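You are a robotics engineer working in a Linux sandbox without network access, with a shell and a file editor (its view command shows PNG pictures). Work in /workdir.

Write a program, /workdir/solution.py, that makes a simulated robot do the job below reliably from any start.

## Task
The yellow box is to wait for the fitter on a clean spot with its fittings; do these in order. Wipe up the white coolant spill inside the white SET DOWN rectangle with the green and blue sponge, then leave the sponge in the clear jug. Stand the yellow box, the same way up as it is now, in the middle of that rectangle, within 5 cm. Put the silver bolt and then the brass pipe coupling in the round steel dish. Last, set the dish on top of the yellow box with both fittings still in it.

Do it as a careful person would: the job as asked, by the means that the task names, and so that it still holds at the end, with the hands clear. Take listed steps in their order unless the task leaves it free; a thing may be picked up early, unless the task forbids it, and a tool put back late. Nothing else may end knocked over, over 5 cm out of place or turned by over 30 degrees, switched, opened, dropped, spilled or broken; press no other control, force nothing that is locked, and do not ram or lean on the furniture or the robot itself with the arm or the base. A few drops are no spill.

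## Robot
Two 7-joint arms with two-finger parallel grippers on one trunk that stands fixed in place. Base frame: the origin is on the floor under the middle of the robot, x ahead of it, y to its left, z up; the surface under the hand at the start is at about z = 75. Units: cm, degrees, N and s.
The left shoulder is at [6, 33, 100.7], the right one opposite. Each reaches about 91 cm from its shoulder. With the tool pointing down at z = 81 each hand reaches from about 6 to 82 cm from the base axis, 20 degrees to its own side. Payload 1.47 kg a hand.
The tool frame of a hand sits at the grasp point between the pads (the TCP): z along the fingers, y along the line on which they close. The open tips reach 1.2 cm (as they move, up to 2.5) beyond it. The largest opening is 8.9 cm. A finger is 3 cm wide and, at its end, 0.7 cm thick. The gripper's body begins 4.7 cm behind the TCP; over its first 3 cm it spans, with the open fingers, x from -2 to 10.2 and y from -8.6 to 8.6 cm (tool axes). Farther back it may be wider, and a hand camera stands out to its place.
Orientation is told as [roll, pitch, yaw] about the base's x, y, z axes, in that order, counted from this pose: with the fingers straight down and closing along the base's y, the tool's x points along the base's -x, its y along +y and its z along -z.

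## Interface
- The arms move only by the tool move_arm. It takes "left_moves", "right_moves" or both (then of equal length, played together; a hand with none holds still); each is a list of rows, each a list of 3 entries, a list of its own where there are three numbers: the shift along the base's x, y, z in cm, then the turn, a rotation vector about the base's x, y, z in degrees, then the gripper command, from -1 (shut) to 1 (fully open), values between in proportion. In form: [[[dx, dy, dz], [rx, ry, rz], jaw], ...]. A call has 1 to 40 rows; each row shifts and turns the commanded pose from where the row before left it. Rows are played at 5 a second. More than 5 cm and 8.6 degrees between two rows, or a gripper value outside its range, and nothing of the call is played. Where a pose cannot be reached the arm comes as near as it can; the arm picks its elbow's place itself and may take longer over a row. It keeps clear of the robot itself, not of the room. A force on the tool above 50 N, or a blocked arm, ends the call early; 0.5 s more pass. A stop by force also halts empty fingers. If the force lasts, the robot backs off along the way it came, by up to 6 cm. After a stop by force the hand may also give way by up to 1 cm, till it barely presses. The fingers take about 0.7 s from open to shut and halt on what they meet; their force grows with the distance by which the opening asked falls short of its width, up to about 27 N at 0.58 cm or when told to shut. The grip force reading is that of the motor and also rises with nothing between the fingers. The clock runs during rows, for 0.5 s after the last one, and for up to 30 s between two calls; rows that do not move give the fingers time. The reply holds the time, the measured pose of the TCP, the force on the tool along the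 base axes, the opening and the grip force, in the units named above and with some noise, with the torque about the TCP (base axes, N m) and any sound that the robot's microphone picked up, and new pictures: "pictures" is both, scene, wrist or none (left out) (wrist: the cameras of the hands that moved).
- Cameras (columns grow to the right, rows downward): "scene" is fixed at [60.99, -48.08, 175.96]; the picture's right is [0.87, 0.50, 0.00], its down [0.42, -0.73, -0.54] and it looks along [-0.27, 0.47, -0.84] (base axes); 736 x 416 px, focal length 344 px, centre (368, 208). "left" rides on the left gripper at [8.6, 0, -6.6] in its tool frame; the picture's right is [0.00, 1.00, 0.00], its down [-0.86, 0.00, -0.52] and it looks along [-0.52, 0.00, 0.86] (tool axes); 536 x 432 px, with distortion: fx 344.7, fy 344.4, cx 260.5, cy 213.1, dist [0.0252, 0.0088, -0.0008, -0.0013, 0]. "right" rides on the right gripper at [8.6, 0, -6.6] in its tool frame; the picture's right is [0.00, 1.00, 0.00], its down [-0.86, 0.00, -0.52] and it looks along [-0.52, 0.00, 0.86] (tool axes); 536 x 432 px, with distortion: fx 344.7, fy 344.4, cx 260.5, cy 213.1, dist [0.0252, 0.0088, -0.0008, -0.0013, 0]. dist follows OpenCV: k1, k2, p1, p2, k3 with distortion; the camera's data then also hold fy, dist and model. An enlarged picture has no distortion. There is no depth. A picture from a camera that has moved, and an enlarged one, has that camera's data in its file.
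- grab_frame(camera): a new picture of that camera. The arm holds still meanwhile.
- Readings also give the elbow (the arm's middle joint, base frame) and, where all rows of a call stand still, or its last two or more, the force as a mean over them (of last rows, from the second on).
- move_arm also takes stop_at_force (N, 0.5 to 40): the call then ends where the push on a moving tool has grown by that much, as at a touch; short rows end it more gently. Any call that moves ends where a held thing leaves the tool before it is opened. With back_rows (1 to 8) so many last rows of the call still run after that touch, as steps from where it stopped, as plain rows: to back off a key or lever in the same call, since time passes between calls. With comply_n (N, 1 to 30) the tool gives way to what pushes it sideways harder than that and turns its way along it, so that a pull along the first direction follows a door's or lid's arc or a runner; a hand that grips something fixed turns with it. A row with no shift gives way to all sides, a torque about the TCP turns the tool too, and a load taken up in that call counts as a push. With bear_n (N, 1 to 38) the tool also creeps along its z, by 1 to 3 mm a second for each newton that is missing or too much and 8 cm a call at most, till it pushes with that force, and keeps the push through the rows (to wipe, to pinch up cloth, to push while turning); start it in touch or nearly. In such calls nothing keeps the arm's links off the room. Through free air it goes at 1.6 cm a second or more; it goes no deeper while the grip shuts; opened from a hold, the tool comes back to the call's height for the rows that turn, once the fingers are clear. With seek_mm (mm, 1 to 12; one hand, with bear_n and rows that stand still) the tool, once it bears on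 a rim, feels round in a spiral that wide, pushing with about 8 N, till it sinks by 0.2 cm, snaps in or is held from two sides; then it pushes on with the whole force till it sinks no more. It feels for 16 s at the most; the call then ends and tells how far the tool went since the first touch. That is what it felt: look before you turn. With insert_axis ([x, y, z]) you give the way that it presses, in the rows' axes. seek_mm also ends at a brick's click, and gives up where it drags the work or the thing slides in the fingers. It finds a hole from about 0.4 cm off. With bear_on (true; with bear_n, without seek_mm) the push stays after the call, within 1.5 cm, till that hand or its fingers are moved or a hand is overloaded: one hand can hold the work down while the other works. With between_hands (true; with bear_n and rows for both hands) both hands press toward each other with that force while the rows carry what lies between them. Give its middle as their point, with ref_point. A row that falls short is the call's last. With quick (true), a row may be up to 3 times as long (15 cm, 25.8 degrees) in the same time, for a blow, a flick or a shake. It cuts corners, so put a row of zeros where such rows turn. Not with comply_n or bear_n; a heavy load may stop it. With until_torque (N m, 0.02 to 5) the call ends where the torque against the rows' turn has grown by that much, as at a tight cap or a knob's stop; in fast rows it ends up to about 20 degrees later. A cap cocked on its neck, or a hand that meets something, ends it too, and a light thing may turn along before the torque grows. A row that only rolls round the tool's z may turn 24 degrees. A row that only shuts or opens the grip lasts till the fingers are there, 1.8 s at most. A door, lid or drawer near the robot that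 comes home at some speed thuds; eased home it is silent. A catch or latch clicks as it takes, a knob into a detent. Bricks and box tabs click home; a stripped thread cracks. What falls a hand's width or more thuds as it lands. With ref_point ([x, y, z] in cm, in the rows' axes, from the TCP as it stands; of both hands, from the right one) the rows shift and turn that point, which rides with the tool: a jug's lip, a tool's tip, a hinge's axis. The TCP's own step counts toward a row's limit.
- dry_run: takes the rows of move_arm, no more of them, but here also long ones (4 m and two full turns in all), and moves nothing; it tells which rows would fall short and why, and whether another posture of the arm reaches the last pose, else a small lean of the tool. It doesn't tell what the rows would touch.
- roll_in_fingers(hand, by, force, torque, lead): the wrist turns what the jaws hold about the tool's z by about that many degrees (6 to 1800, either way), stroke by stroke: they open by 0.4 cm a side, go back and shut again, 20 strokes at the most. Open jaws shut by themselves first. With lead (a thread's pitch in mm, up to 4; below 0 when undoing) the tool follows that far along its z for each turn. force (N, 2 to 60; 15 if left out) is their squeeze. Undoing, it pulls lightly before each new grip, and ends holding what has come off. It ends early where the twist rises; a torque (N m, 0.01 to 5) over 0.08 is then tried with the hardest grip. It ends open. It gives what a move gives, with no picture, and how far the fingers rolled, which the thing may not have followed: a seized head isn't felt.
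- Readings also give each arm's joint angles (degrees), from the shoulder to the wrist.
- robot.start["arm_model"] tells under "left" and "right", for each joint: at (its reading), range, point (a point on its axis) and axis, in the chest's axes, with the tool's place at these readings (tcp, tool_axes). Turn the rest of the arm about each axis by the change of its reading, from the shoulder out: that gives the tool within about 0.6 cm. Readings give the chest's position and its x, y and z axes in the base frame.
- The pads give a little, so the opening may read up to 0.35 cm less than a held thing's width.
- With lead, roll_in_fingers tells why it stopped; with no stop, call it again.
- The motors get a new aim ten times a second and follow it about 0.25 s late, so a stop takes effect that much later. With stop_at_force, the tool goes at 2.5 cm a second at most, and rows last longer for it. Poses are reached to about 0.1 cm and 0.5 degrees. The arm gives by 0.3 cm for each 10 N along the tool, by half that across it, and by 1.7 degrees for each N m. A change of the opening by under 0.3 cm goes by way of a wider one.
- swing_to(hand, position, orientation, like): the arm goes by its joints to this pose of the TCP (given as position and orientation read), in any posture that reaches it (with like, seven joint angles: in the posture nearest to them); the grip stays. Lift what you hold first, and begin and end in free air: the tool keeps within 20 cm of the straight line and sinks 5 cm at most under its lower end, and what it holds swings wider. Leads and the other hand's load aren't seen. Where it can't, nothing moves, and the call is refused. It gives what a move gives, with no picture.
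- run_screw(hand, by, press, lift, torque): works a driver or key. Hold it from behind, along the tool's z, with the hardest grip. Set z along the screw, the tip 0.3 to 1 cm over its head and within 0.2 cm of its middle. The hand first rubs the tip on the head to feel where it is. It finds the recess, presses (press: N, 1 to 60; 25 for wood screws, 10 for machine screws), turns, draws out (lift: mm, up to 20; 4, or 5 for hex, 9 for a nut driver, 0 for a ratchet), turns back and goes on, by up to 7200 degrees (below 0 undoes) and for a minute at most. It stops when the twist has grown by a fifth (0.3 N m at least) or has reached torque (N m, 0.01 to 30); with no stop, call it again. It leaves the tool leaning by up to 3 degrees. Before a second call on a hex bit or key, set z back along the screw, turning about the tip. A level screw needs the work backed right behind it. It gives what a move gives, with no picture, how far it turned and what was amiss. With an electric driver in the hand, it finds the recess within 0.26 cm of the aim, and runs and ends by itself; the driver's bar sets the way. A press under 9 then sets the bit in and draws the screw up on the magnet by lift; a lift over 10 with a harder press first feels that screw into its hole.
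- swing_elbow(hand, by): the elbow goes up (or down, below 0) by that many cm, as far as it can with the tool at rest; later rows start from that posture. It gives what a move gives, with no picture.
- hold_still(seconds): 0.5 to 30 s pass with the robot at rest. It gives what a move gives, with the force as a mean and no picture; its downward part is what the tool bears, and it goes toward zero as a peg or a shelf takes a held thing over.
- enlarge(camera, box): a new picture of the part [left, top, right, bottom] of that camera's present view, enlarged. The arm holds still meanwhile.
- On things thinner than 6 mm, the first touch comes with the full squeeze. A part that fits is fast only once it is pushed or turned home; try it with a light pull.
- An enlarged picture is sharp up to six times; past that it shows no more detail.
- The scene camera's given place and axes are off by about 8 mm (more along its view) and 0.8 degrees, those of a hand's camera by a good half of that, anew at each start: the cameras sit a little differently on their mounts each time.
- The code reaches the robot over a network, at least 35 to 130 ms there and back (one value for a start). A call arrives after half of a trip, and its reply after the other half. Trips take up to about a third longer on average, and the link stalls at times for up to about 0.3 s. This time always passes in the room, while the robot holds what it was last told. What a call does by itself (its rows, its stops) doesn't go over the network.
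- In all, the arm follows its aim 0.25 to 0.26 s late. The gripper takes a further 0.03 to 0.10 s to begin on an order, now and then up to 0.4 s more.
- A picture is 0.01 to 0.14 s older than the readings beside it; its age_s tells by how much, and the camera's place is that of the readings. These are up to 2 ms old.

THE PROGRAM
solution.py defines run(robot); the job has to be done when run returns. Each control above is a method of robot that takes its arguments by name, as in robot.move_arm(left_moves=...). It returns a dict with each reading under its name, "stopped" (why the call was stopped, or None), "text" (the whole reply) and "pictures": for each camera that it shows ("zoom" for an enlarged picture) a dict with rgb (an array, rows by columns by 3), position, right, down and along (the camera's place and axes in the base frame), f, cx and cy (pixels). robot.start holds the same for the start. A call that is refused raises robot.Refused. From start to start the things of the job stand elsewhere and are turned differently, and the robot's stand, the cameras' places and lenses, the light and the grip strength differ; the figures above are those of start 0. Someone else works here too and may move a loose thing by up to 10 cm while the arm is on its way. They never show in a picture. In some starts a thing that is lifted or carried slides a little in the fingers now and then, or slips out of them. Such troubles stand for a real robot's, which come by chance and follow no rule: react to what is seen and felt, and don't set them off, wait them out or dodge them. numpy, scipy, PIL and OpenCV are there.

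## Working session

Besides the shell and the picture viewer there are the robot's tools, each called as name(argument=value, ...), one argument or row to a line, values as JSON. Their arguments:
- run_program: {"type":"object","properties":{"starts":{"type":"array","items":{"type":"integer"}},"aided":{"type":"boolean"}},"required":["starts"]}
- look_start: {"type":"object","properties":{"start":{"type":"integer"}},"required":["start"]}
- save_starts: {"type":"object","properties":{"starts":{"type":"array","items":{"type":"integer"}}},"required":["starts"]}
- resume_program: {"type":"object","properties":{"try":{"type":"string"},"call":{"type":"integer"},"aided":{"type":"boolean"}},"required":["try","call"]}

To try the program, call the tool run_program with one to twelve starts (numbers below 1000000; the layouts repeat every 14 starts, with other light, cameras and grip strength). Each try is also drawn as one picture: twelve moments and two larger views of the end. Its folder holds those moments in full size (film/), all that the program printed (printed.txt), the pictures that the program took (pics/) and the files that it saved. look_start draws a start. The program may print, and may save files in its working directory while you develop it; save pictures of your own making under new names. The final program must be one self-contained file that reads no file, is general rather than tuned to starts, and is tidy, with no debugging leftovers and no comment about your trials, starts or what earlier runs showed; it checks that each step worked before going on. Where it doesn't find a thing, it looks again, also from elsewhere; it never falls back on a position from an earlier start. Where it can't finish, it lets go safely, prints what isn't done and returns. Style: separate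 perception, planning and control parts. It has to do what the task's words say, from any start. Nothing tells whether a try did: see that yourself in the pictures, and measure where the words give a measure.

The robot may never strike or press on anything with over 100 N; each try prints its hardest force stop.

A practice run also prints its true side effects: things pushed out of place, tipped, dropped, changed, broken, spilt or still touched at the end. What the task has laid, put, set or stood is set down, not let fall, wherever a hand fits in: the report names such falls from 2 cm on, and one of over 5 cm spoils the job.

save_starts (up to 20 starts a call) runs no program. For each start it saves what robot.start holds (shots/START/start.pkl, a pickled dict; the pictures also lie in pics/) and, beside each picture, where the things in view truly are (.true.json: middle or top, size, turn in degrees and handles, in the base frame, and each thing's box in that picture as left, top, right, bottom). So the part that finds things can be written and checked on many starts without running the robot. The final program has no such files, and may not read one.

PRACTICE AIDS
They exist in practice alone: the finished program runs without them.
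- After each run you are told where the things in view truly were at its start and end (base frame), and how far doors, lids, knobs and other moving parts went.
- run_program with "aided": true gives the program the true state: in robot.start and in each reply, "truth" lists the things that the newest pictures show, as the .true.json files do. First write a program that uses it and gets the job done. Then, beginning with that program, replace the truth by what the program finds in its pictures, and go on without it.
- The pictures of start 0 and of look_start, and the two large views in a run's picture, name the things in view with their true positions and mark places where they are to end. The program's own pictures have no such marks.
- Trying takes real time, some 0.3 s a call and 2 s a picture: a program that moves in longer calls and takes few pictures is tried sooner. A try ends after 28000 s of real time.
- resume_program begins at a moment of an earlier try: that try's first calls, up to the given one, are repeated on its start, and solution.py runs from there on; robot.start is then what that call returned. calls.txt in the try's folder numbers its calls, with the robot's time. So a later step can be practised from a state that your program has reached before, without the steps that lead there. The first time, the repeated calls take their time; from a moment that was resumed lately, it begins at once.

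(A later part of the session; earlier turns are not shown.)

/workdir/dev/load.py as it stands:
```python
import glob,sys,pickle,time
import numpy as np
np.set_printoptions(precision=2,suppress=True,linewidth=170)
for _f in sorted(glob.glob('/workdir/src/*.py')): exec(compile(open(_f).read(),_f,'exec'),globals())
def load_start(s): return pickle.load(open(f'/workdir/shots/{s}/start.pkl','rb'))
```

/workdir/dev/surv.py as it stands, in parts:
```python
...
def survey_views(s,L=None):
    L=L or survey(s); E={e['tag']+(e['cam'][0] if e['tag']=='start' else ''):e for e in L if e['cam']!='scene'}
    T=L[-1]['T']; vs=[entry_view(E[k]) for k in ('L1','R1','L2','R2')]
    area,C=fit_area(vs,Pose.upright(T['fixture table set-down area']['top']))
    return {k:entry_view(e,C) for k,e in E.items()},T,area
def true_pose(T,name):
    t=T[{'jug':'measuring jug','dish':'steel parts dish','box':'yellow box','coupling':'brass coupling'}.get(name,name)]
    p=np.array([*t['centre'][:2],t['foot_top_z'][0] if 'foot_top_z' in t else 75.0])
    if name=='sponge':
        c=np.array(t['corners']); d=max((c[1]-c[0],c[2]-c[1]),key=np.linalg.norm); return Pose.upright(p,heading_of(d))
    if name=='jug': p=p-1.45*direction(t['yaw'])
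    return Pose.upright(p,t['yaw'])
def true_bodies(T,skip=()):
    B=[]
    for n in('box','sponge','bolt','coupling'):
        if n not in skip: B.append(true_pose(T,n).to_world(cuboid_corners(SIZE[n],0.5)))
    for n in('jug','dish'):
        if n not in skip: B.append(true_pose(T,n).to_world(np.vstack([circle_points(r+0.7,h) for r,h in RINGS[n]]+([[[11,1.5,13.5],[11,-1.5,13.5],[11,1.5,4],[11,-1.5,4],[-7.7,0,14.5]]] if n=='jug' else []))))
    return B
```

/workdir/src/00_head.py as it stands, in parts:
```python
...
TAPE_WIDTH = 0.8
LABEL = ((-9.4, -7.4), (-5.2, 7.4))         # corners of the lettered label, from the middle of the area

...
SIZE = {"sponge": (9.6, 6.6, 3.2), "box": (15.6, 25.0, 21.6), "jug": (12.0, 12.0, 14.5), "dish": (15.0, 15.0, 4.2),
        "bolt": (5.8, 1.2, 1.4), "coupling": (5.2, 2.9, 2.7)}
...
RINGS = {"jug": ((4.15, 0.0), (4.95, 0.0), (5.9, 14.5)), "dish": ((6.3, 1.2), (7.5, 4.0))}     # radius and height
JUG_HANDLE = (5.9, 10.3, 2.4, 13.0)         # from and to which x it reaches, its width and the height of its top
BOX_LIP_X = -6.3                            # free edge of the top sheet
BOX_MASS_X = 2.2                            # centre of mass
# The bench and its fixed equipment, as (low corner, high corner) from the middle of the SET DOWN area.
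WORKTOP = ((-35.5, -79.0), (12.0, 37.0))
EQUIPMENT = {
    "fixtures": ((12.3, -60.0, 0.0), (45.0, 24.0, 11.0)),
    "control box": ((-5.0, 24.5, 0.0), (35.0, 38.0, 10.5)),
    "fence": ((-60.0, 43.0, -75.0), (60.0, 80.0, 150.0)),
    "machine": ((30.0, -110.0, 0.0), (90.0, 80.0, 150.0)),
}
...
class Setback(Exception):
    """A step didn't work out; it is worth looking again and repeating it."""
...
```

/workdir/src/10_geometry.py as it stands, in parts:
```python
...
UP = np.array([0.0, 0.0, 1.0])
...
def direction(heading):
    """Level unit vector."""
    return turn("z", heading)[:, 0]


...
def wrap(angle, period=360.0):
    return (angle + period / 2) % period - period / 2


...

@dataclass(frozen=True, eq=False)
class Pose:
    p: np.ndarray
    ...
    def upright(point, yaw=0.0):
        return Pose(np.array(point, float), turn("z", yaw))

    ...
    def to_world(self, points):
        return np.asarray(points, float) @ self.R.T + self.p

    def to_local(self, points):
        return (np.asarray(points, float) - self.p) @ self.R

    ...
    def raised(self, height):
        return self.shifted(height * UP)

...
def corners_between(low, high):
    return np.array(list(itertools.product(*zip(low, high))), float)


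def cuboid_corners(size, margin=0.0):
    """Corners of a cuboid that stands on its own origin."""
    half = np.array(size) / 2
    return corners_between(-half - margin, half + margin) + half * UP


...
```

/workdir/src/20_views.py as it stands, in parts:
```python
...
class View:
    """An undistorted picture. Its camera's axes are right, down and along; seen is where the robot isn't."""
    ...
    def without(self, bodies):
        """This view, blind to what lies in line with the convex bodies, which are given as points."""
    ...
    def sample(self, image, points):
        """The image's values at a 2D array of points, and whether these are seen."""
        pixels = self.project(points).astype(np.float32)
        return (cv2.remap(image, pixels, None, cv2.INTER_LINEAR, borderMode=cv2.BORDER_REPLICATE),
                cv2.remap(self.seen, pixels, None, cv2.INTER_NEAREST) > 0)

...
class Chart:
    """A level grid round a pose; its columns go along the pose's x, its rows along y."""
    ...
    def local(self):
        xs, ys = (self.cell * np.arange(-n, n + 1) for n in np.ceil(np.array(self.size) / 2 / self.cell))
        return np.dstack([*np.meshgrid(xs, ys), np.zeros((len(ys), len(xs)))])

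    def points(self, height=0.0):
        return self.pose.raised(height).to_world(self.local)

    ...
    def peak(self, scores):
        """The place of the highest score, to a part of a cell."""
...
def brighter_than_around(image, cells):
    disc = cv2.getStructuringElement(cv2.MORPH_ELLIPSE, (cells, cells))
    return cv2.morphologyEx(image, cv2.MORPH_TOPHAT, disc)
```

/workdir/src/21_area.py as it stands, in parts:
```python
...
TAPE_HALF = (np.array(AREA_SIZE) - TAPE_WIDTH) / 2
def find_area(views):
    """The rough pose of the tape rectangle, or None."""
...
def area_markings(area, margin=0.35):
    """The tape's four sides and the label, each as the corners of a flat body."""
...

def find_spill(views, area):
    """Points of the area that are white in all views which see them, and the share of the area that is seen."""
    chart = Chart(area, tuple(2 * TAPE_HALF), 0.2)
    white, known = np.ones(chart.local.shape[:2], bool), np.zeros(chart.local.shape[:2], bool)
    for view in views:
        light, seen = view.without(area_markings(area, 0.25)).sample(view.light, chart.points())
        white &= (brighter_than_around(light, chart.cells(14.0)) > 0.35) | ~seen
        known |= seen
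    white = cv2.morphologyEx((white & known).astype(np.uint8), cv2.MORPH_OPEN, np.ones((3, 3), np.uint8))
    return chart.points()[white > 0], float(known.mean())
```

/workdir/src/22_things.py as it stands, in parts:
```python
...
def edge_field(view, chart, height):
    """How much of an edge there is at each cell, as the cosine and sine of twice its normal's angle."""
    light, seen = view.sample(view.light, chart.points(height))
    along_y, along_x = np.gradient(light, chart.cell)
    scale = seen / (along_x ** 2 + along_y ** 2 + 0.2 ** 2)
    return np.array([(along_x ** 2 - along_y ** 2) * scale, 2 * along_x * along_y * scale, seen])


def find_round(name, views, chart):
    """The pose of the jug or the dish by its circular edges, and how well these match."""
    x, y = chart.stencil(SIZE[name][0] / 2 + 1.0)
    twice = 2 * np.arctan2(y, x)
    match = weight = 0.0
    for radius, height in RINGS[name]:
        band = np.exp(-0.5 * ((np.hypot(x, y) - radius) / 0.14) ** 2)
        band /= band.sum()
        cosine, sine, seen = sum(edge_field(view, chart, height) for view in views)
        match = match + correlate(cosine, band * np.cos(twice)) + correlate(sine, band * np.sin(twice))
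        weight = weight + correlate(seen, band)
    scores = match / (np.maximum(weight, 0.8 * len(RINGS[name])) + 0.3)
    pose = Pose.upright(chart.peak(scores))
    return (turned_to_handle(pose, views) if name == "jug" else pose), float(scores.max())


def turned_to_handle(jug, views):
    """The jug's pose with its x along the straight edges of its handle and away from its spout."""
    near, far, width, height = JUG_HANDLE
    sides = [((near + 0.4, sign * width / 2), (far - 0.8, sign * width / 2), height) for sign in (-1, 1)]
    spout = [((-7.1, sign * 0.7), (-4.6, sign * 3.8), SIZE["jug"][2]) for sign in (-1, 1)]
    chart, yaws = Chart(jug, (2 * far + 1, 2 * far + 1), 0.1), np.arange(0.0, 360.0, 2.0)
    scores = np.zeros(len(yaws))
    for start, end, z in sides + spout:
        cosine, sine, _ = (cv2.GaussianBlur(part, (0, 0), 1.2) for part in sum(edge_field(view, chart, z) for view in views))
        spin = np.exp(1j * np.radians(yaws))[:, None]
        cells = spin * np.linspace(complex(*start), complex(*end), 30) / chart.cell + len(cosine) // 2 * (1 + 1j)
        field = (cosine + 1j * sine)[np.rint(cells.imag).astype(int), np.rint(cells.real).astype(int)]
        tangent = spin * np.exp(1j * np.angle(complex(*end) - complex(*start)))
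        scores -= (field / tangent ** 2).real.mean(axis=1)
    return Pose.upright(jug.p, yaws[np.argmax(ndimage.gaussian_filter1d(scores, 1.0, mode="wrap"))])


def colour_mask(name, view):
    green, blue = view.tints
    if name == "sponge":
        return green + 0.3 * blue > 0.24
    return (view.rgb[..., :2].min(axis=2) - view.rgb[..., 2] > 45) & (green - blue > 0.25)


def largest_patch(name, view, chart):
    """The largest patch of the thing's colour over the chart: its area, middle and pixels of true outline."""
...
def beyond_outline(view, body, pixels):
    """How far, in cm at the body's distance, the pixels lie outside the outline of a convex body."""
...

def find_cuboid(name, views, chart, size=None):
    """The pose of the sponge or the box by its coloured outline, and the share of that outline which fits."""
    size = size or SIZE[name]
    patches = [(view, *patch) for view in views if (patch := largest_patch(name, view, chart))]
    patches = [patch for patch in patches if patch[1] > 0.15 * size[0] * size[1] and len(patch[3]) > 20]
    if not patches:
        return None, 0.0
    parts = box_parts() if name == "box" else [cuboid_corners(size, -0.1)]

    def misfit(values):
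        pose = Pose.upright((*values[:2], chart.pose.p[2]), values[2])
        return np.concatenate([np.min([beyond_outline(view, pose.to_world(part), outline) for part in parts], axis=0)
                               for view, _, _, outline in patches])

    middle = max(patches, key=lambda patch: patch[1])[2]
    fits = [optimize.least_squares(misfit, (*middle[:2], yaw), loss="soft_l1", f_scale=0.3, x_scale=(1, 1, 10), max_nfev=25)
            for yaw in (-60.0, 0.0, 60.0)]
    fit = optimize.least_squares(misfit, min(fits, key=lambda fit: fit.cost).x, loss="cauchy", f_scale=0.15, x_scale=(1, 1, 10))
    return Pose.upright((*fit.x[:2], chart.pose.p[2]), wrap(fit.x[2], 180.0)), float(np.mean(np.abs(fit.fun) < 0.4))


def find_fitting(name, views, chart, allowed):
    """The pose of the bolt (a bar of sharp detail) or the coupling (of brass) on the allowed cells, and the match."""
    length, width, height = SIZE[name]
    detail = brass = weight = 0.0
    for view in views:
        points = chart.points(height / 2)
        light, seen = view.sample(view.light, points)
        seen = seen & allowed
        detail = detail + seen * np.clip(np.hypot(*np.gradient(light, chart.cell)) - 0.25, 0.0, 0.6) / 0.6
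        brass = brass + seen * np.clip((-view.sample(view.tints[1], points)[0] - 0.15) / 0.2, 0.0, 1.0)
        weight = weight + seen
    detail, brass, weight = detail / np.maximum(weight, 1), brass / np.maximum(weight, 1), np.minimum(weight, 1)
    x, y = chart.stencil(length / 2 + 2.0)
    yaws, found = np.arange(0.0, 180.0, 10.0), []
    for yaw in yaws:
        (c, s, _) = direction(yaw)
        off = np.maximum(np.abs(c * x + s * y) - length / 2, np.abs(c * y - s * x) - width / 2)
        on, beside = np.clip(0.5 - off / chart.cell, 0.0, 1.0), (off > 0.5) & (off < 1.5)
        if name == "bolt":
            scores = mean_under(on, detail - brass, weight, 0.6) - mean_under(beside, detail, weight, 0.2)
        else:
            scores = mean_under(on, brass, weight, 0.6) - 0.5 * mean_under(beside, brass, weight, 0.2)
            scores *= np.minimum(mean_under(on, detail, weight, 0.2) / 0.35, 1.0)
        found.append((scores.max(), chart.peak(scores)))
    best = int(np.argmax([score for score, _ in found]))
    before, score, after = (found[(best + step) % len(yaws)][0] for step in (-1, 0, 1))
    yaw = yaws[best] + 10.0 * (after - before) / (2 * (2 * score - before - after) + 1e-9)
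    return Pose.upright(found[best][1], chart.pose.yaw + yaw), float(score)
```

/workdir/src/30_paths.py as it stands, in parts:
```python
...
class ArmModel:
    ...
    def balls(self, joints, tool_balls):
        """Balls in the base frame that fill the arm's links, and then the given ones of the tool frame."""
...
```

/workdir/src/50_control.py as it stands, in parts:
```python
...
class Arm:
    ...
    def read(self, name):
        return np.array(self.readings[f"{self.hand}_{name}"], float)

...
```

View /workdir/v/a.png

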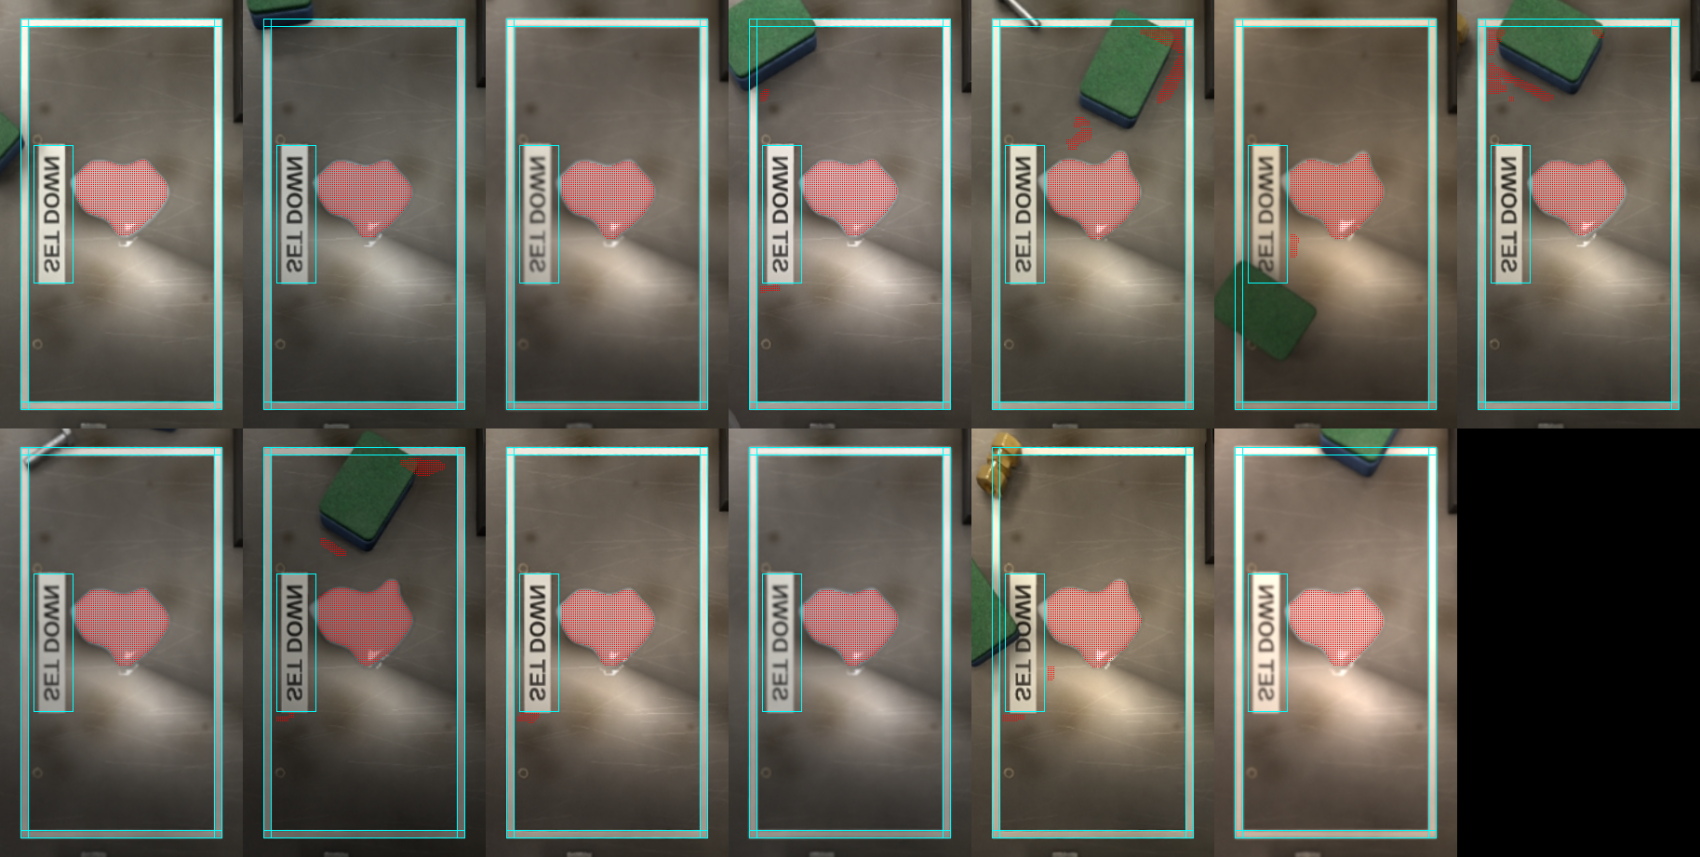

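```bash
cd /workdir && python3 - <<'EOF'
p='/workdir/src/00_head.py'; s=open(p).read()
s=s.replace("LABEL = ((-9.4, -7.4), (-5.2, 7.4))","LABEL = ((-9.1, -7.2), (-5.9, 7.2))").replace("WORKTOP = ((-35.5, -79.0), (12.0, 37.0))","WORKTOP = ((-35.5, -75.0), (12.0, 35.0))")
open(p,'w').write(s)
p='/workdir/src/21_area.py'; s=open(p).read()
a=s.index('def find_spill')
s=s[:a]+'''def find_spill(views, area):
    """Points of the area that are white in all views which see them, and the share of the area that is seen."""
    chart = Chart(area, tuple(2 * TAPE_HALF), 0.2)
    white, count = True, 0
    for view in views:
        light, seen = view.without(area_markings(area, 0.25)).sample(view.light, chart.points())
        if seen.mean() > 0.1:
            light = np.where(seen, light, np.median(light[seen]))
            stands_out = np.minimum(brighter_than_around(light, chart.cells(14.0)), light - np.median(light[seen]))
            white, count = white & ((stands_out > 0.35) | ~seen), count + seen
    known = np.broadcast_to(count, chart.local.shape[:2]) >= 2
    white = cv2.morphologyEx((white & known).astype(np.uint8), cv2.MORPH_OPEN, np.ones((3, 3), np.uint8))
    return chart.points()[white > 0], float(known.mean())
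'''
open(p,'w').write(s)
EOF
cat > /tmp/t3.py <<'EOF'
exec(open('/workdir/dev/surv.py').read())
def lines(jug,views):
    near, far, width, height = JUG_HANDLE
    sides = [((near + 0.4, sign * width / 2), (far - 0.8, sign * width / 2), height) for sign in (-1, 1)]
    spout = [((-7.0, sign * 0.8), (-4.6, sign * 3.8), SIZE["jug"][2]) for sign in (-1, 1)]
    end=[((9.8,-0.9),(9.8,0.9),12.6)]
    chart, yaws = Chart(Pose.upright(jug.p), (2 * far + 1, 2 * far + 1), 0.1), np.arange(0.0, 360.0, 2.0)
    out=[]
    for start, end, z in sides + spout+end:
        cosine, sine, w = (cv2.GaussianBlur(part, (0, 0), 1.0) for part in sum(edge_field(view, chart, z) for view in views))
        spin = np.exp(1j * np.radians(yaws))[:, None]
        cells = spin * np.linspace(complex(*start), complex(*end), 30) / chart.cell + len(cosine) // 2 * (1 + 1j)
        field = ((cosine + 1j * sine)/(w+.5))[np.rint(cells.imag).astype(int), np.rint(cells.real).astype(int)]
        tangent = spin * np.exp(1j * np.angle(complex(*end) - complex(*start)))
        out.append(ndimage.gaussian_filter1d(-(field / tangent ** 2).real.mean(axis=1),0.7,mode='wrap'))
    return np.array(out),yaws
R={}
for s in range(101,114):
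    V,T,a=survey_views(s); tp=true_pose(T,'jug')
    pts,kn=find_spill([V[k].without(true_bodies(T)) for k in ('L1','R1','L2','R2')],a); print(len(pts)*.04,round(kn,2),np.ptp(pts,axis=0),end=' ')
    pts,kn=find_spill([V[k].without(true_bodies(T)) for k in ('L1','L2')],a); print(len(pts)*.04,round(kn,2),np.ptp(pts,axis=0),end=' ')
    for ks in (('L1','R1','L2','R2'),('L1',),('Lj1',),('Lj2',),('L1','Lj2'),('L1','Lj1'),('L1','R1','L2','R2','Lj1')):
        vs=[V[k].without(area_markings(a)) for k in ks]
        o,y=lines(tp,vs); i=int(round(tp.yaw%360/2))%180
        if len(ks)==4: print(o[:,i])
        P=np.maximum(o+0.05,0)
        for n,sc in dict(sum=o[:4].sum(0),minpair=np.minimum(o[0],o[1])+np.minimum(o[2],o[3]),minp_end=np.minimum(o[0],o[1])+np.minimum(o[2],o[3])+o[4]*.5,sqrt=np.sqrt(P[:4]).sum(0),sqrt5=np.sqrt(P).sum(0),minall=o[:4].min(0)).items():
            far=np.abs(wrap(y-tp.yaw))>12
            R.setdefault((ks,n),[]).append((sc[~far].max()-sc[far].max())/sc.std())
for k,v in R.items(): print(k,int((np.array(v)>0).sum()),np.sort(v)[:5])
EOF
python3 /tmp/t3.py
```

```text
46.36 0.78 [9.2 7.  0. ] 56.64 0.75 [9.6 8.  0. ] [0.17 0.22 0.31 0.41 0.52]
33.2 0.79 [8.2 6.2 0. ] 58.24 0.78 [10.2  8.   0. ] [0.18 0.12 0.21 0.13 0.18]Traceback (most recent call last):
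  File "/tmp/t3.py", line 20, in <module>
    pts,kn=find_spill([V[k].without(true_bodies(T)) for k in ('L1','R1','L2','R2')],a); print(len(pts)*.04,round(kn,2),np.ptp(pts,axis=0),end=' ')
                                                                                                                       ~~~~~~^^^^^^^^^^^^
    return _methods._ptp(a, axis=axis, out=out, **kwargs)
           ~~~~~~~~~~~~~^^^^^^^^^^^^^^^^^^^^^^^^^^^^^^^^^
    umr_maximum(a, axis, None, out, keepdims),
    ~~~~~~~~~~~^^^^^^^^^^^^^^^^^^^^^^^^^^^^^^
ValueError: zero-size array to reduction operation maximum which has no identity
```

```bash
cd /workdir && sed -i 's/if seen.mean() > 0.1:/if seen.mean() > 0.55:/' src/21_area.py && python3 /tmp/t3.py
```

```text
56.64 0.75 [9.6 8.  0. ] 56.64 0.75 [9.6 8.  0. ] [0.17 0.22 0.31 0.41 0.52]
58.24 0.78 [10.2  8.   0. ] 58.24 0.78 [10.2  8.   0. ] [0.18 0.12 0.21 0.13 0.18]
57.32 0.78 [10.2   8.01  0.  ] 57.32 0.78 [10.2   8.01  0.  ] [0.06 0.21 0.57 0.43 0.06]
53.6 0.71 [9.2  7.81 0.  ] 53.6 0.71 [9.2  7.81 0.  ] [0.   0.01 0.42 0.3  0.15]
62.36 0.64 [10.41  9.21  0.  ] 62.36 0.64 [10.41  9.21  0.  ] [0.07 0.21 0.32 0.2  0.06]
61.88 0.72 [10.4  9.   0. ] 61.88 0.72 [10.4  9.   0. ] [0.22 0.15 0.12 0.09 0.22]
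57.6 0.69 [10.2  8.   0. ] 57.6 0.69 [10.2  8.   0. ] [0.2  0.02 0.3  0.21 0.32]
57.92 0.76 [10.2   8.01  0.  ] 57.92 0.76 [10.2   8.01  0.  ] [0.32 0.39 0.33 0.17 0.  ]
62.800000000000004 0.68 [10.41  9.21  0.  ] 62.800000000000004 0.68 [10.41  9.21  0.  ] [0.2  0.29 0.15 0.32 0.22]
57.84 0.77 [10.2  8.   0. ] 57.84 0.77 [10.2  8.   0. ] [0.23 0.27 0.21 0.17 0.17]
57.32 0.79 [10.2  8.   0. ] 57.32 0.79 [10.2  8.   0. ] [ 0.07  0.02  0.21 -0.01  0.19]
64.12 0.78 [10.4  9.2  0. ] 64.12 0.78 [10.4  9.2  0. ] [-0.11 -0.05  0.12  0.25 -0.  ]
57.84 0.75 [10.21  8.01  0.  ] 57.84 0.75 [10.21  8.01  0.  ] [0.12 0.24 0.23 0.44 0.27]
(('L1', 'R1', 'L2', 'R2'), 'sum') 10 [-1.09 -0.92 -0.71  0.15  0.21]
(('L1', 'R1', 'L2', 'R2'), 'minpair') 10 [-1.52 -1.29 -0.07  0.07  0.58]
(('L1', 'R1', 'L2', 'R2'), 'minp_end') 11 [-1.35 -0.8   0.33  0.46  0.51]
(('L1', 'R1', 'L2', 'R2'), 'sqrt') 10 [-0.83 -0.74 -0.16  0.31  0.33]
(('L1', 'R1', 'L2', 'R2'), 'sqrt5') 12 [-0.93  0.02  0.71  0.72  0.84]
(('L1', 'R1', 'L2', 'R2'), 'minall') 9 [-0.95 -0.67 -0.42 -0.27  0.56]
(('L1',), 'sum') 11 [-1.46 -0.61  0.02  0.06  0.39]
(('L1',), 'minpair') 10 [-1.76 -0.95 -0.06  0.16  0.52]
(('L1',), 'minp_end') 10 [-0.87 -0.86 -0.83  0.53  1.15]
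(('L1',), 'sqrt') 11 [-1.24 -0.57  0.41  0.46  0.59]
(('L1',), 'sqrt5') 10 [-1.37 -0.41 -0.13  0.79  1.1 ]
(('L1',), 'minall') 10 [-1.65 -0.86 -0.    0.07  0.22]
(('Lj1',), 'sum') 11 [-1.27 -0.73  0.25  0.49  1.21]
(('Lj1',), 'minpair') 10 [-1.08 -0.49 -0.05  0.25  0.41]
(('Lj1',), 'minp_end') 12 [-0.51  0.34  0.58  1.02  1.36]
(('Lj1',), 'sqrt') 11 [-0.51 -0.42  0.14  0.25  0.79]
(('Lj1',), 'sqrt5') 12 [-0.4   0.33  0.96  1.03  1.27]
(('Lj1',), 'minall') 11 [-0.64 -0.29  0.21  0.37  0.38]
(('Lj2',), 'sum') 12 [-0.06  0.8   1.14  1.17  1.53]
(('Lj2',), 'minpair') 11 [-1.07 -0.01  0.1   1.06  1.47]
(('Lj2',), 'minp_end') 13 [0.17 0.53 1.3  1.55 2.  ]
(('Lj2',), 'sqrt') 13 [0.54 0.55 0.95 1.31 1.35]
(('Lj2',), 'sqrt5') 13 [1.33 1.34 1.58 1.72 1.75]
(('Lj2',), 'minall') 11 [-0.88 -0.17  0.53  0.6   0.89]
(('L1', 'Lj2'), 'sum') 13 [0.29 0.51 0.96 1.02 1.11]
(('L1', 'Lj2'), 'minpair') 12 [-0.96  0.58  1.22  1.25  1.35]
(('L1', 'Lj2'), 'minp_end') 13 [0.13 1.78 1.79 1.82 2.49]
(('L1', 'Lj2'), 'sqrt') 12 [-0.12  0.89  0.92  1.19  1.3 ]
(('L1', 'Lj2'), 'sqrt5') 13 [0.64 1.64 1.77 1.84 2.15]
(('L1', 'Lj2'), 'minall') 10 [-1.79 -0.17 -0.08  1.07  1.14]
(('L1', 'Lj1'), 'sum') 12 [-0.73  1.5   1.85  2.48  2.58]
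(('L1', 'Lj1'), 'minpair') 13 [0.08 0.33 1.6  1.75 2.  ]
(('L1', 'Lj1'), 'minp_end') 13 [0.61 1.31 1.65 2.45 2.52]
(('L1', 'Lj1'), 'sqrt') 12 [-0.16  0.83  1.27  1.64  1.72]
(('L1', 'Lj1'), 'sqrt5') 13 [0.07 1.62 2.13 2.31 2.54]
(('L1', 'Lj1'), 'minall') 13 [0.3  0.7  1.52 1.82 1.9 ]
(('L1', 'R1', 'L2', 'R2', 'Lj1'), 'sum') 12 [-0.34  1.71  1.81  1.9   2.34]
(('L1', 'R1', 'L2', 'R2', 'Lj1'), 'minpair') 12 [-0.34  1.18  1.5   1.59  1.64]
(('L1', 'R1', 'L2', 'R2', 'Lj1'), 'minp_end') 12 [-0.17  2.04  2.15  2.36  2.4 ]
(('L1', 'R1', 'L2', 'R2', 'Lj1'), 'sqrt') 12 [-0.1   0.98  1.51  1.6   1.67]
(('L1', 'R1', 'L2', 'R2', 'Lj1'), 'sqrt5') 13 [0.27 1.79 2.18 2.26 2.33]
(('L1', 'R1', 'L2', 'R2', 'Lj1'), 'minall') 11 [-0.3  -0.08  1.39  1.61  1.65]
```

```bash
cd /workdir && python3 - <<'EOF'
p='/workdir/src/00_head.py'; s=open(p).read()
s=s.replace('''    "fence": ((-60.0, 43.0, -75.0), (60.0, 80.0, 150.0)),
''','''    "left fence": ((-60.0, 43.0, -75.0), (60.0, 80.0, 150.0)),
    "right fence": ((-60.0, -120.0, -75.0), (60.0, -82.0, 150.0)),
''')
s=s.replace('''JUG_HANDLE = (5.9, 10.3, 2.4, 13.0)         # from and to which x it reaches, its width and the height of its top
''','''JUG_HANDLE = ((5.5, -1.2, 3.0), (10.3, 1.2, 13.2))
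JUG_SPOUT = ((-7.2, -1.5, 11.0), (-5.0, 1.5, 14.5))
JUG_EDGES = (((6.3, -1.2), (9.5, -1.2), 13.0), ((6.3, 1.2), (9.5, 1.2), 13.0), ((9.8, -0.9), (9.8, 0.9), 12.6),
             ((-7.0, -0.8), (-4.6, -3.8), 14.5), ((-7.0, 0.8), (-4.6, 3.8), 14.5))      # two ends and the height
DISH_WALL_SLOPE = 20.0
''')
open(p,'w').write(s)

p='/workdir/src/22_things.py'; s=open(p).read()
a=s.index('def turned_to_handle'); b=s.index('def colour_mask')
s=s[:a]+'''def turned_to_handle(jug, views):
    """The jug's pose, turned till the straight edges of its handle and spout match."""
    chart, yaws = Chart(Pose.upright(jug.p), (22.0, 22.0), 0.1), np.arange(0.0, 360.0, 2.0)
    spin, scores = np.exp(1j * np.radians(yaws))[:, None], 0.0
    for start, end, height in JUG_EDGES:
        start, end = complex(*start), complex(*end)
        cosine, sine, seen = ndimage.gaussian_filter(sum(edge_field(view, chart, height) for view in views), (0, 1, 1))
        cells = spin * np.linspace(start, end, 30) / chart.cell + len(seen) // 2 * (1 + 1j)
        edges = ((cosine + 1j * sine) / (seen + 0.5))[np.rint(cells.imag).astype(int), np.rint(cells.real).astype(int)]
        match = -(edges / (spin * (end - start) / abs(end - start)) ** 2).real.mean(axis=1)
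        scores = scores + np.sqrt(np.maximum(ndimage.gaussian_filter1d(match, 0.7, mode="wrap") + 0.05, 0.0))
    return Pose.upright(jug.p, yaws[np.argmax(scores)])


'''+s[b:]
s=s.replace('''    pose = Pose.upright(chart.peak(scores))
    return (turned_to_handle(pose, views) if name == "jug" else pose), float(scores.max())
''','''    return Pose.upright(chart.peak(scores)), float(scores.max())
''')
open(p,'w').write(s)

# obstacles move to geometry
p='/workdir/src/30_paths.py'; s=open(p).read()
a=s.index('@dataclass(frozen=True, eq=False)\nclass Block'); b=s.index('@dataclass(frozen=True, eq=False)\nclass Course')
s=s[:a]+s[b:]
s=s[:s.index('@dataclass(frozen=True, eq=False)\nclass Course')]
open(p,'w').write(s.rstrip()+'\n')
p='/workdir/src/10_geometry.py'; s=open(p).read()
s=s[:s.index('def cuboid_corners')]+'''def standing(size):
    """The low and the high corner of a cuboid that stands on its own origin."""
    return np.array(size) * (-0.5, -0.5, 0.0), np.array(size) * (0.5, 0.5, 1.0)


def circle_points(radius, height, count=20):
    return np.array([radius * direction(angle) + height * UP for angle in np.arange(count) * 360.0 / count])


@dataclass(frozen=True, eq=False)
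class Block:
    """A cuboid between two corners in the frame of a pose."""
    pose: Pose
    low: tuple
    high: tuple

    def distance(self, points):
        local = self.pose.to_local(points)
        out = np.maximum(self.low - local, local - self.high)
        return np.linalg.norm(np.maximum(out, 0.0), axis=-1) + np.minimum(out.max(axis=-1), 0.0)

    def hull(self, margin=0.0):
        return self.pose.to_world(corners_between(np.subtract(self.low, margin), np.add(self.high, margin)))

    def surface(self):
        sides = [np.linspace(a, b, int((b - a) / 3.0) + 2) for a, b in zip(self.low, self.high)]
        points = np.array(list(itertools.product(*sides)))
        return self.pose.to_world(points[np.any((points == self.low) | (points == self.high), axis=1)])


@dataclass(frozen=True, eq=False)
class Drum:
    """An upright cylinder."""
    foot: np.ndarray
    radius: float
    height: float

    def distance(self, points):
        offset = points - self.foot
        side, top = np.hypot(offset[..., 0], offset[..., 1]) - self.radius, offset[..., 2] - self.height
        return np.hypot(np.maximum(side, 0.0), np.maximum(top, 0.0)) + np.minimum(np.maximum(side, top), 0.0)

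    def hull(self, margin=0.0):
        return self.foot + np.vstack([circle_points(self.radius + margin, z) for z in (0.0, self.height + margin)])

    def surface(self):
        return np.vstack([self.hull(), self.foot + circle_points(self.radius / 2, 0.0)])


@dataclass(frozen=True, eq=False)
class Balls:
    """A body made of balls (x, y, z, radius)."""
    balls: np.ndarray

    def distance(self, points):
        apart = np.linalg.norm(points[..., None, :] - self.balls[:, :3], axis=-1)
        return (apart - self.balls[:, 3]).min(axis=-1)


def place_balls(pose, balls):
    return np.column_stack([pose.to_world(balls[:, :3]), balls[:, 3]])


def clearance(balls, bodies):
    """The narrowest gap between the balls (..., n, 4) and the bodies."""
    return np.min([(body.distance(balls[..., :3]) - balls[..., 3]).min(axis=-1) for body in bodies], axis=0)
'''
open(p,'w').write(s)

p='/workdir/src/22_things.py'; s=open(p).read()
s=s.replace("[cuboid_corners(size, -0.1)]","[Block(NO_CORRECTION, *standing(size)).hull(-0.1)]")
s=s.replace("def find_cuboid(name, views, chart, size=None):","def find_cuboid(name, views, chart, size, near=None):")
s=s.replace("    size = size or SIZE[name]\n","")
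a=s.index('    def misfit(values):\n        pose = Pose.upright((*values[:2], chart.pose.p[2])'); b=s.index('def find_fitting')
s=s[:a]+'''    def misfit(values, guess):
        pose = Pose.upright((*values[:2], chart.pose.p[2]), values[2])
        errors = [np.min([beyond_outline(view, pose.to_world(part), outline) for part in parts], axis=0)
                  for view, _, _, outline in patches]
        return np.concatenate([(values - guess) * (0.2, 0.2, 0.02), *errors])

    def fit(guess, loss, scale):
        return optimize.least_squares(misfit, guess, args=(np.array(guess),), loss=loss, f_scale=scale,
                                      x_scale=(1.0, 1.0, 10.0), max_nfev=30)

    middle = max(patches, key=lambda patch: patch[1])[2]
    guesses = [(*near.p[:2], near.yaw)] if near else [(*middle[:2], yaw) for yaw in (-60.0, 0.0, 60.0)]
    rough = min((fit(guess, "soft_l1", 0.3) for guess in guesses), key=lambda result: result.cost)
    exact = fit(rough.x, "cauchy", 0.15)
    return Pose.upright((*exact.x[:2], chart.pose.p[2]), wrap(exact.x[2], 180.0)), float(np.mean(np.abs(exact.fun) < 0.4))


'''+s[b:]
s=s.replace('''def find_fitting(name, views, chart, allowed):
    """The pose of the bolt (a bar of sharp detail) or the coupling (of brass) on the allowed cells, and the match."""''','''def find_fitting(name, views, chart, allowed):
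    """The pose of the bolt (a bar of sharp detail) or the coupling (of brass) on the allowed cells, and the match."""''')
open(p,'w').write(s)
EOF
cat > src/23_scene.py <<'EOF'


# ======================================================================================================
# Perception: the whole scene
# ======================================================================================================

SURE = {"box": 0.55, "sponge": 0.6, "dish": 0.33, "jug": 0.25, "coupling": 0.3, "bolt": 0.5}   # least match, in search order
SPONGE_SIZES = tuple(tuple(SIZE["sponge"][i] for i in order) for order in ((0, 1, 2), (0, 2, 1), (1, 2, 0)))
HOLDERS = {"sponge": "jug", "bolt": "dish", "coupling": "dish", "dish": "box"}


@dataclass(frozen=True, eq=False)
class Thing:
    """A thing as it lies; stowed tells that it is in or on its holder."""
    name: str
    pose: Pose
    size: tuple
    stowed: bool = False

    @property
    def bodies(self):
        if self.name not in RINGS:
            return [Block(self.pose, *standing(self.size))]
        parts = (JUG_HANDLE, JUG_SPOUT) if self.name == "jug" else ()
        return [Drum(self.pose.p, self.size[0] / 2, self.size[2]), *(Block(self.pose, *part) for part in parts)]


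@dataclass(frozen=True, eq=False)
class Scene:
    area: Pose
    things: dict

    def __getitem__(self, name):
        if name not in self.things:
            raise Setback(f"the {name} isn't to be seen")
        return self.things[name]

    def with_thing(self, thing):
        return replace(self, things={**self.things, thing.name: thing})

    def bodies(self, *but):
        """The equipment and the things, but for those named."""
        return ([Block(self.area, *corners) for corners in EQUIPMENT.values()]
                + [body for name, thing in self.things.items() if name not in but for body in thing.bodies])

    def on_worktop(self, points, margin=0.0):
        local = self.area.to_local(points)[..., :2]
        return np.all((local > np.add(WORKTOP[0], margin)) & (local < np.subtract(WORKTOP[1], margin)), axis=-1)

    def worktop_chart(self):
        low, high = np.array(WORKTOP)
        return Chart(self.area @ Pose.upright((*(low + high) / 2, 0.0)), tuple(high - low), 0.2)

    def hiding(self, views, *but):
        """The views, blind to the equipment and the things, but for those named."""
        return [view.without([body.hull(0.6) for body in self.bodies(*but)]) for view in views]


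def find_on_bench(name, views, scene, chart, near=None):
    """The best match for a thing that stands on the bench within the chart, as (match, thing)."""
    if name in ("box", "sponge"):
        views = views if name == "box" else [view.without(scene.things["box"].bodies[0].hull(0.3)[None]) if "box" in scene.things
                                             else view for view in views]
        sizes = [near.size] if near else SPONGE_SIZES if name == "sponge" else [SIZE[name]]
        fits = [(*find_cuboid(name, views, chart, size, near and near.pose), size) for size in sizes]
        pose, match, size = max(fits, key=lambda fit: fit[1] + 0.1 * (fit[2] == SIZE[name]))
        return match, Thing(name, pose, size)
    inside = [other for other, holder in HOLDERS.items() if holder == name]
    views = [view.without(area_markings(scene.area)) for view in scene.hiding(views, name, *inside)]
    if name in RINGS:
        pose, match = find_round(name, views, chart)
    else:
        pose, match = find_fitting(name, views, chart, scene.on_worktop(chart.points(), 0.4))
    return match, Thing(name, pose, SIZE[name])


def find_stowed(name, views, scene):
    """The best match for a thing in or on its holder, as (match, thing)."""
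    holder = scene.things.get(HOLDERS.get(name))
    if holder is None:
        return 0.0, None
    if name == "sponge":
        return share_in_jug(views, holder), Thing(name, holder.pose, (2.0, 2.0, SIZE[name][0]), True)
    if name == "dish":
        pose, match = find_round(name, views, Chart(holder.pose.raised(holder.size[2]), (30.0, 36.0), 0.15))
    else:
        chart = Chart(holder.pose.raised(DISH_FLOOR), (16.0, 16.0), 0.12)
        views = scene.hiding(views, name, "dish", *(["box"] if holder.stowed else []))
        pose, match = find_fitting(name, views, chart, np.linalg.norm(chart.local, axis=2) < 5.6)
    return match, Thing(name, pose, SIZE[name], True)


def share_in_jug(views, jug):
    """The share of the sponge's outline that lies within the jug's, in the worst of at least two views."""
    hull, chart = jug.bodies[0].hull(), Chart(jug.pose, (40.0, 40.0), 1.0)
    shares = [np.mean(beyond_outline(view, hull, patch[2]) < 0.3) for view in views
              if (patch := largest_patch("sponge", view, chart)) and len(patch[2]) > 10]
    return float(min(shares)) if len(shares) >= 2 else 0.0


def read_scene(views, area):
    """All things that the views show for sure."""
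    scene = Scene(area, {})
    for name, least in SURE.items():
        found = find_on_bench(name, views, scene, scene.worktop_chart()), find_stowed(name, views, scene)
        match, thing = max(found, key=lambda pair: pair[0])
        if match > least:
            scene = scene.with_thing(thing)
        if name == "jug":
            match, sponge = find_stowed("sponge", views, scene)
            if match > 0.9:
                scene = scene.with_thing(sponge)
    return scene


def find_again(name, views, scene):
    """The thing, if the views show it near its last place; else None."""
    last = scene[name]
    match, thing = find_on_bench(name, views, scene, Chart(last.pose, (32.0, 32.0), 0.12), last)
    if match < 0.8 * SURE[name]:
        return None
    yaw = last.pose.yaw + (0.0 if name in RINGS else wrap(thing.pose.yaw - last.pose.yaw, 180.0))
    return replace(thing, pose=Pose.upright(thing.pose.p, yaw))
EOF
python3 - <<'EOF'
p='/workdir/src/00_head.py'; s=open(p).read()
s=s.replace("DISH_WALL_SLOPE = 20.0\n","DISH_WALL_SLOPE = 20.0\nDISH_FLOOR = 0.2                            # its thickness\n")
open(p,'w').write(s)
p='/workdir/dev/surv.py'; s=open(p).read()
s=s[:s.index('def true_bodies')]
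s+='''def true_scene(T):
    return Scene(Pose.upright(T['fixture table set-down area']['top']),{n:Thing(n,true_pose(T,n),SIZE[n]) for n in SIZE})
def scene_error(sc,T):
    o=''
    for n in SIZE:
        if n not in sc.things: o+=f'| {n} MISSING '; continue
        t=sc[n]; tp=true_pose(T,n); o+=f"| {n}{'*' if t.stowed else ''} {(t.pose.p-tp.p)[:2]} {0 if n=='dish' else wrap(t.pose.yaw-tp.yaw,360 if n=='jug' else 180):.0f} "
    return o
'''
open(p,'w').write(s)
EOF
cat > /tmp/t1.py <<'EOF'
exec(open('/workdir/dev/surv.py').read())
for s in range(20):
    st=load_start(s); import json
    vs=[View.of(k,p) for k,p in st['pictures'].items()]
    a=find_area(vs); print(s,(a.p[:2].round(1),a.yaw) if a else None,end='; ')
print()
for s in range(101,114):
    V,T,a=survey_views(s); t0=time.process_time()
    sc=read_scene([V[k] for k in ('L1','R1','L2','R2')],a)
    print(s,scene_error(sc,T),f'{time.process_time()-t0:.1f}')
EOF
python3 /tmp/t1.py
```

```text
0 (array([61.3, 12. ]), 0.0); 1 (array([66.4, 11.6]), 0.0); 2 (array([66.1, 21.2]), 0.0); 3 (array([64.3, 11.8]), 0.0); 4 (array([65.4, 16.4]), 0.0); 5 (array([61.2, 22.6]), 0.0); 6 (array([58.9, 11.3]), 0.0); 7 (array([55.6, 10.9]), 0.0); 8 (array([66.7, 16.1]), 0.0); 9 (array([66.5, 16.7]), 0.0); 10 (array([55.5, 21.3]), 0.0); 11 (array([61.2, 16.5]), 0.0); 12 (array([65.1, 17.2]), 0.0); 13 (array([61.3, 16.9]), 0.0); 14 (array([60.4, 11.8]), 0.0); 15 (array([65.6, 10.9]), 0.0); 16 (array([65.3, 21.3]), 0.0); 17 (array([66.6, 11.6]), 0.0); 18 (array([66.4, 16.9]), 0.0); 19 (array([61.2, 21.8]), 0.0); 
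101 | sponge [-0.03 -0.11] 0 | box [-0.07 -0.02] -0 | jug [-0.   -0.07] -132 | dish [ 0.11 -0.04] 0 | bolt [-0.   -0.14] -1 | coupling [ 0.11 -0.18] -3  3.3
102 | sponge [ 0.06 -0.04] -0 | box [-0.07 -0.11] -0 | jug [0.13 0.08] 111 | dish MISSING | bolt [0.24 0.1 ] 3 | coupling [0.33 0.09] 2  2.7
103 | sponge [-0.05 -0.14] -1 | box [-0.12 -0.21] -0 | jug [-0.03  0.06] 103 | dish [-0.28 -0.16] 0 | bolt [-0.02  0.07] 2 | coupling [-0.02 -0.  ] -1  3.1
104 | sponge [-0.04 -0.14] -0 | box [-0.08 -0.02] -1 | jug MISSING | dish [0.22 0.  ] 0 | bolt [0.08 0.11] -1 | coupling [ 0.02 -0.17] -1  3.0
105 | sponge [ 0.02 -0.03] -1 | box [-0.05 -0.18] 0 | jug [-0.02  0.07] 15 | dish [-0.18 -0.08] 0 | bolt [0.01 0.15] -0 | coupling [-0.1  -0.01] -0  3.2
106 | sponge [-0.08  0.08] 0 | box [ 0.01 -0.09] 0 | jug [-0.12 -0.  ] -135 | dish [ 0.01 -0.21] 0 | bolt [-0.09  0.03] 2 | coupling [-0.    0.04] -2  3.0
107 | sponge [-0.   -0.11] 1 | box [ 0.02 -0.09] -0 | jug [-0.03 -0.05] -155 | dish [0.17 0.08] 0 | bolt [0.01 0.12] 2 | coupling [ 0.07 -0.17] -0  3.1
108 | sponge [ 0.1 -0.1] 0 | box [-0.15 -0.13] -1 | jug [0.03 0.14] -57 | dish [-0.04  0.07] 0 | bolt [-0.15 -0.09] 1 | coupling [ 0.02 -0.1 ] -1  3.1
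109 | sponge [-0.01 -0.13] 0 | box [-0.14 -0.07] 0 | jug [0.04 0.05] -28 | dish [0.01 0.1 ] 0 | bolt [-0.13 -0.16] 1 | coupling [-0.  -0.1] 0  3.1
110 | sponge [ 0.02 -0.12] -0 | box [-0.02 -0.23] -0 | jug [0.03 0.08] 4 | dish MISSING | bolt [ 0.02 -0.05] 3 | coupling [-0.04  0.02] -1  3.2
111 | sponge [ 0.05 -0.11] 0 | box [-0.13 -0.07] -0 | jug [-0.01  0.01] 157 | dish [-0.02  0.07] 0 | bolt [0.15 0.2 ] -0 | coupling [ 0.17 -0.  ] -2  3.3
112 | sponge [ 0.1  -0.01] -0 | box [-0.15 -0.07] -0 | jug MISSING | dish [-0.09  0.06] 0 | bolt [ 0.44 -0.  ] 1 | coupling [ 0.16 -0.19] -1  3.1
113 | sponge [ 0.13 -0.16] 0 | box [-0.13 -0.16] -1 | jug [0.04 0.1 ] 91 | dish [-0.18 -0.12] 0 | bolt [-0.04  0.09] 2 | coupling [-0.04 -0.05] -1  3.2
```

```bash
cd /workdir && python3 - <<'EOF'
p='/workdir/src/23_scene.py'; s=open(p).read()
s=s.replace('''    def bodies(self, *but):
        """The equipment and the things, but for those named."""
        return ([Block(self.area, *corners) for corners in EQUIPMENT.values()]
                + [body for name, thing in self.things.items() if name not in but for body in thing.bodies])

    def on_worktop(self, points, margin=0.0):
        local = self.area.to_local(points)[..., :2]
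        return np.all((local > np.add(WORKTOP[0], margin)) & (local < np.subtract(WORKTOP[1], margin)), axis=-1)
''','''    @property
    def equipment(self):
        return [Block(self.area, *corners) for corners in EQUIPMENT.values()]

    def bodies(self, *but):
        """The bodies of the things, but for those named."""
        return [body for name, thing in self.things.items() if name not in but for body in thing.bodies]

    def on_worktop(self, points, margin):
        """Whether the points lie over the part of the bench that has no equipment."""
        local = self.area.to_local(points)[..., :2]
        within = np.all((local > np.add(WORKTOP[0], margin)) & (local < np.subtract(WORKTOP[1], margin)), axis=-1)
        return within & (Block(self.area, *EQUIPMENT["control box"]).distance(points) > margin + 2.0)
''')
s=s.replace('''"""The views, blind to the equipment and the things, but for those named."""''','''"""The views, blind to the things, but for those named."""''')
open(p,'w').write(s)
EOF
cat > /tmp/t1.py <<'EOF'
exec(open('/workdir/dev/surv.py').read())
for s in range(101,114):
    V,T,a=survey_views(s); t0=time.process_time()
    vs=[V[k] for k in ('L1','R1','L2','R2')]
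    sc=read_scene(vs,a); ts=true_scene(T)
    o=''
    for n in ('dish','jug','coupling','bolt'):
        m,t=find_on_bench(n,vs,ts,ts.worktop_chart())
        v2=[v.without([b.hull(1.0) for b in ts[n].bodies]) for v in vs]
        m2,t2=find_on_bench(n,v2,ts,ts.worktop_chart())
        o+=f' {n} {m:.2f}/{m2:.2f}{a.to_local(t2.pose.p)[:2].round()} st {find_stowed(n,vs,ts)[0]:.2f}'
    print(s,[n for n in SIZE if n not in sc.things or np.linalg.norm(sc[n].pose.p-ts[n].pose.p)>.6],o)
EOF
python3 /tmp/t1.py
```

```text
101 []  dish 0.63/0.22[ 9. 30.] st 0.18 jug 0.40/0.23[-0. -2.] st 0.00 coupling 0.78/0.06[-13. -48.] st -0.00 bolt 0.74/0.47[-5. -2.] st 0.16
102 []  dish 0.59/0.24[-22. -56.] st 0.19 jug 0.41/0.23[-0. -2.] st 0.00 coupling 0.56/0.08[-12. -39.] st -0.00 bolt 0.77/0.48[-5. -2.] st 0.48
103 []  dish 0.60/0.21[ 9. 30.] st 0.16 jug 0.37/0.25[-0. -2.] st 0.00 coupling 0.89/0.12[-13. -39.] st -0.00 bolt 0.81/0.48[-5. -2.] st 0.09
104 []  dish 0.60/0.21[ 9. 30.] st 0.16 jug 0.38/0.24[-0. -2.] st 0.00 coupling 0.77/0.06[-12. -38.] st -0.00 bolt 0.69/0.50[-7. 29.] st 0.37
105 []  dish 0.62/0.21[-1. 31.] st 0.16 jug 0.32/0.20[ 0. -2.] st 0.00 coupling 0.75/0.08[-12. -38.] st -0.00 bolt 0.80/0.47[-5. -2.] st 0.36
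106 []  dish 0.62/0.22[ 9. 30.] st 0.16 jug 0.38/0.20[ 0. -3.] st 0.00 coupling 0.84/0.07[-13. -50.] st 0.00 bolt 0.85/0.49[-5. -2.] st 0.31
107 []  dish 0.55/0.21[-1. 31.] st 0.15 jug 0.44/0.22[-0. -2.] st 0.00 coupling 0.80/0.06[-12. -39.] st -0.00 bolt 0.78/0.48[ 12. -25.] st 0.44
108 []  dish 0.71/0.22[ 9. 30.] st 0.19 jug 0.37/0.23[-0. -2.] st 0.00 coupling 0.65/0.07[-13. -49.] st 0.00 bolt 0.78/0.48[-5. -3.] st 0.23
109 []  dish 0.60/0.21[-1. 31.] st 0.12 jug 0.40/0.19[ 0. -3.] st 0.00 coupling 0.73/0.06[ -7. -40.] st 0.00 bolt 0.81/0.43[-5. -2.] st 0.23
110 []  dish 0.57/0.22[ 9. 30.] st 0.17 jug 0.41/0.23[-0. -2.] st 0.00 coupling 0.85/0.10[-12. -40.] st 0.00 bolt 0.79/0.48[-5. -3.] st 0.32
111 []  dish 0.57/0.21[ 9. 30.] st 0.16 jug 0.41/0.25[-0. -2.] st 0.00 coupling 0.87/0.07[-12. -38.] st -0.00 bolt 0.81/0.48[-5. -2.] st 0.33
112 []  dish 0.66/0.21[ 9. 30.] st 0.18 jug 0.36/0.20[-0. -3.] st 0.00 coupling 0.69/0.22[-13. -47.] st -0.00 bolt 0.78/0.47[-5. -2.] st 0.16
113 []  dish 0.61/0.22[ 9. 30.] st 0.16 jug 0.35/0.24[-0. -2.] st 0.00 coupling 0.88/0.09[-12. -38.] st -0.00 bolt 0.77/0.47[-5. -2.] st 0.26
```

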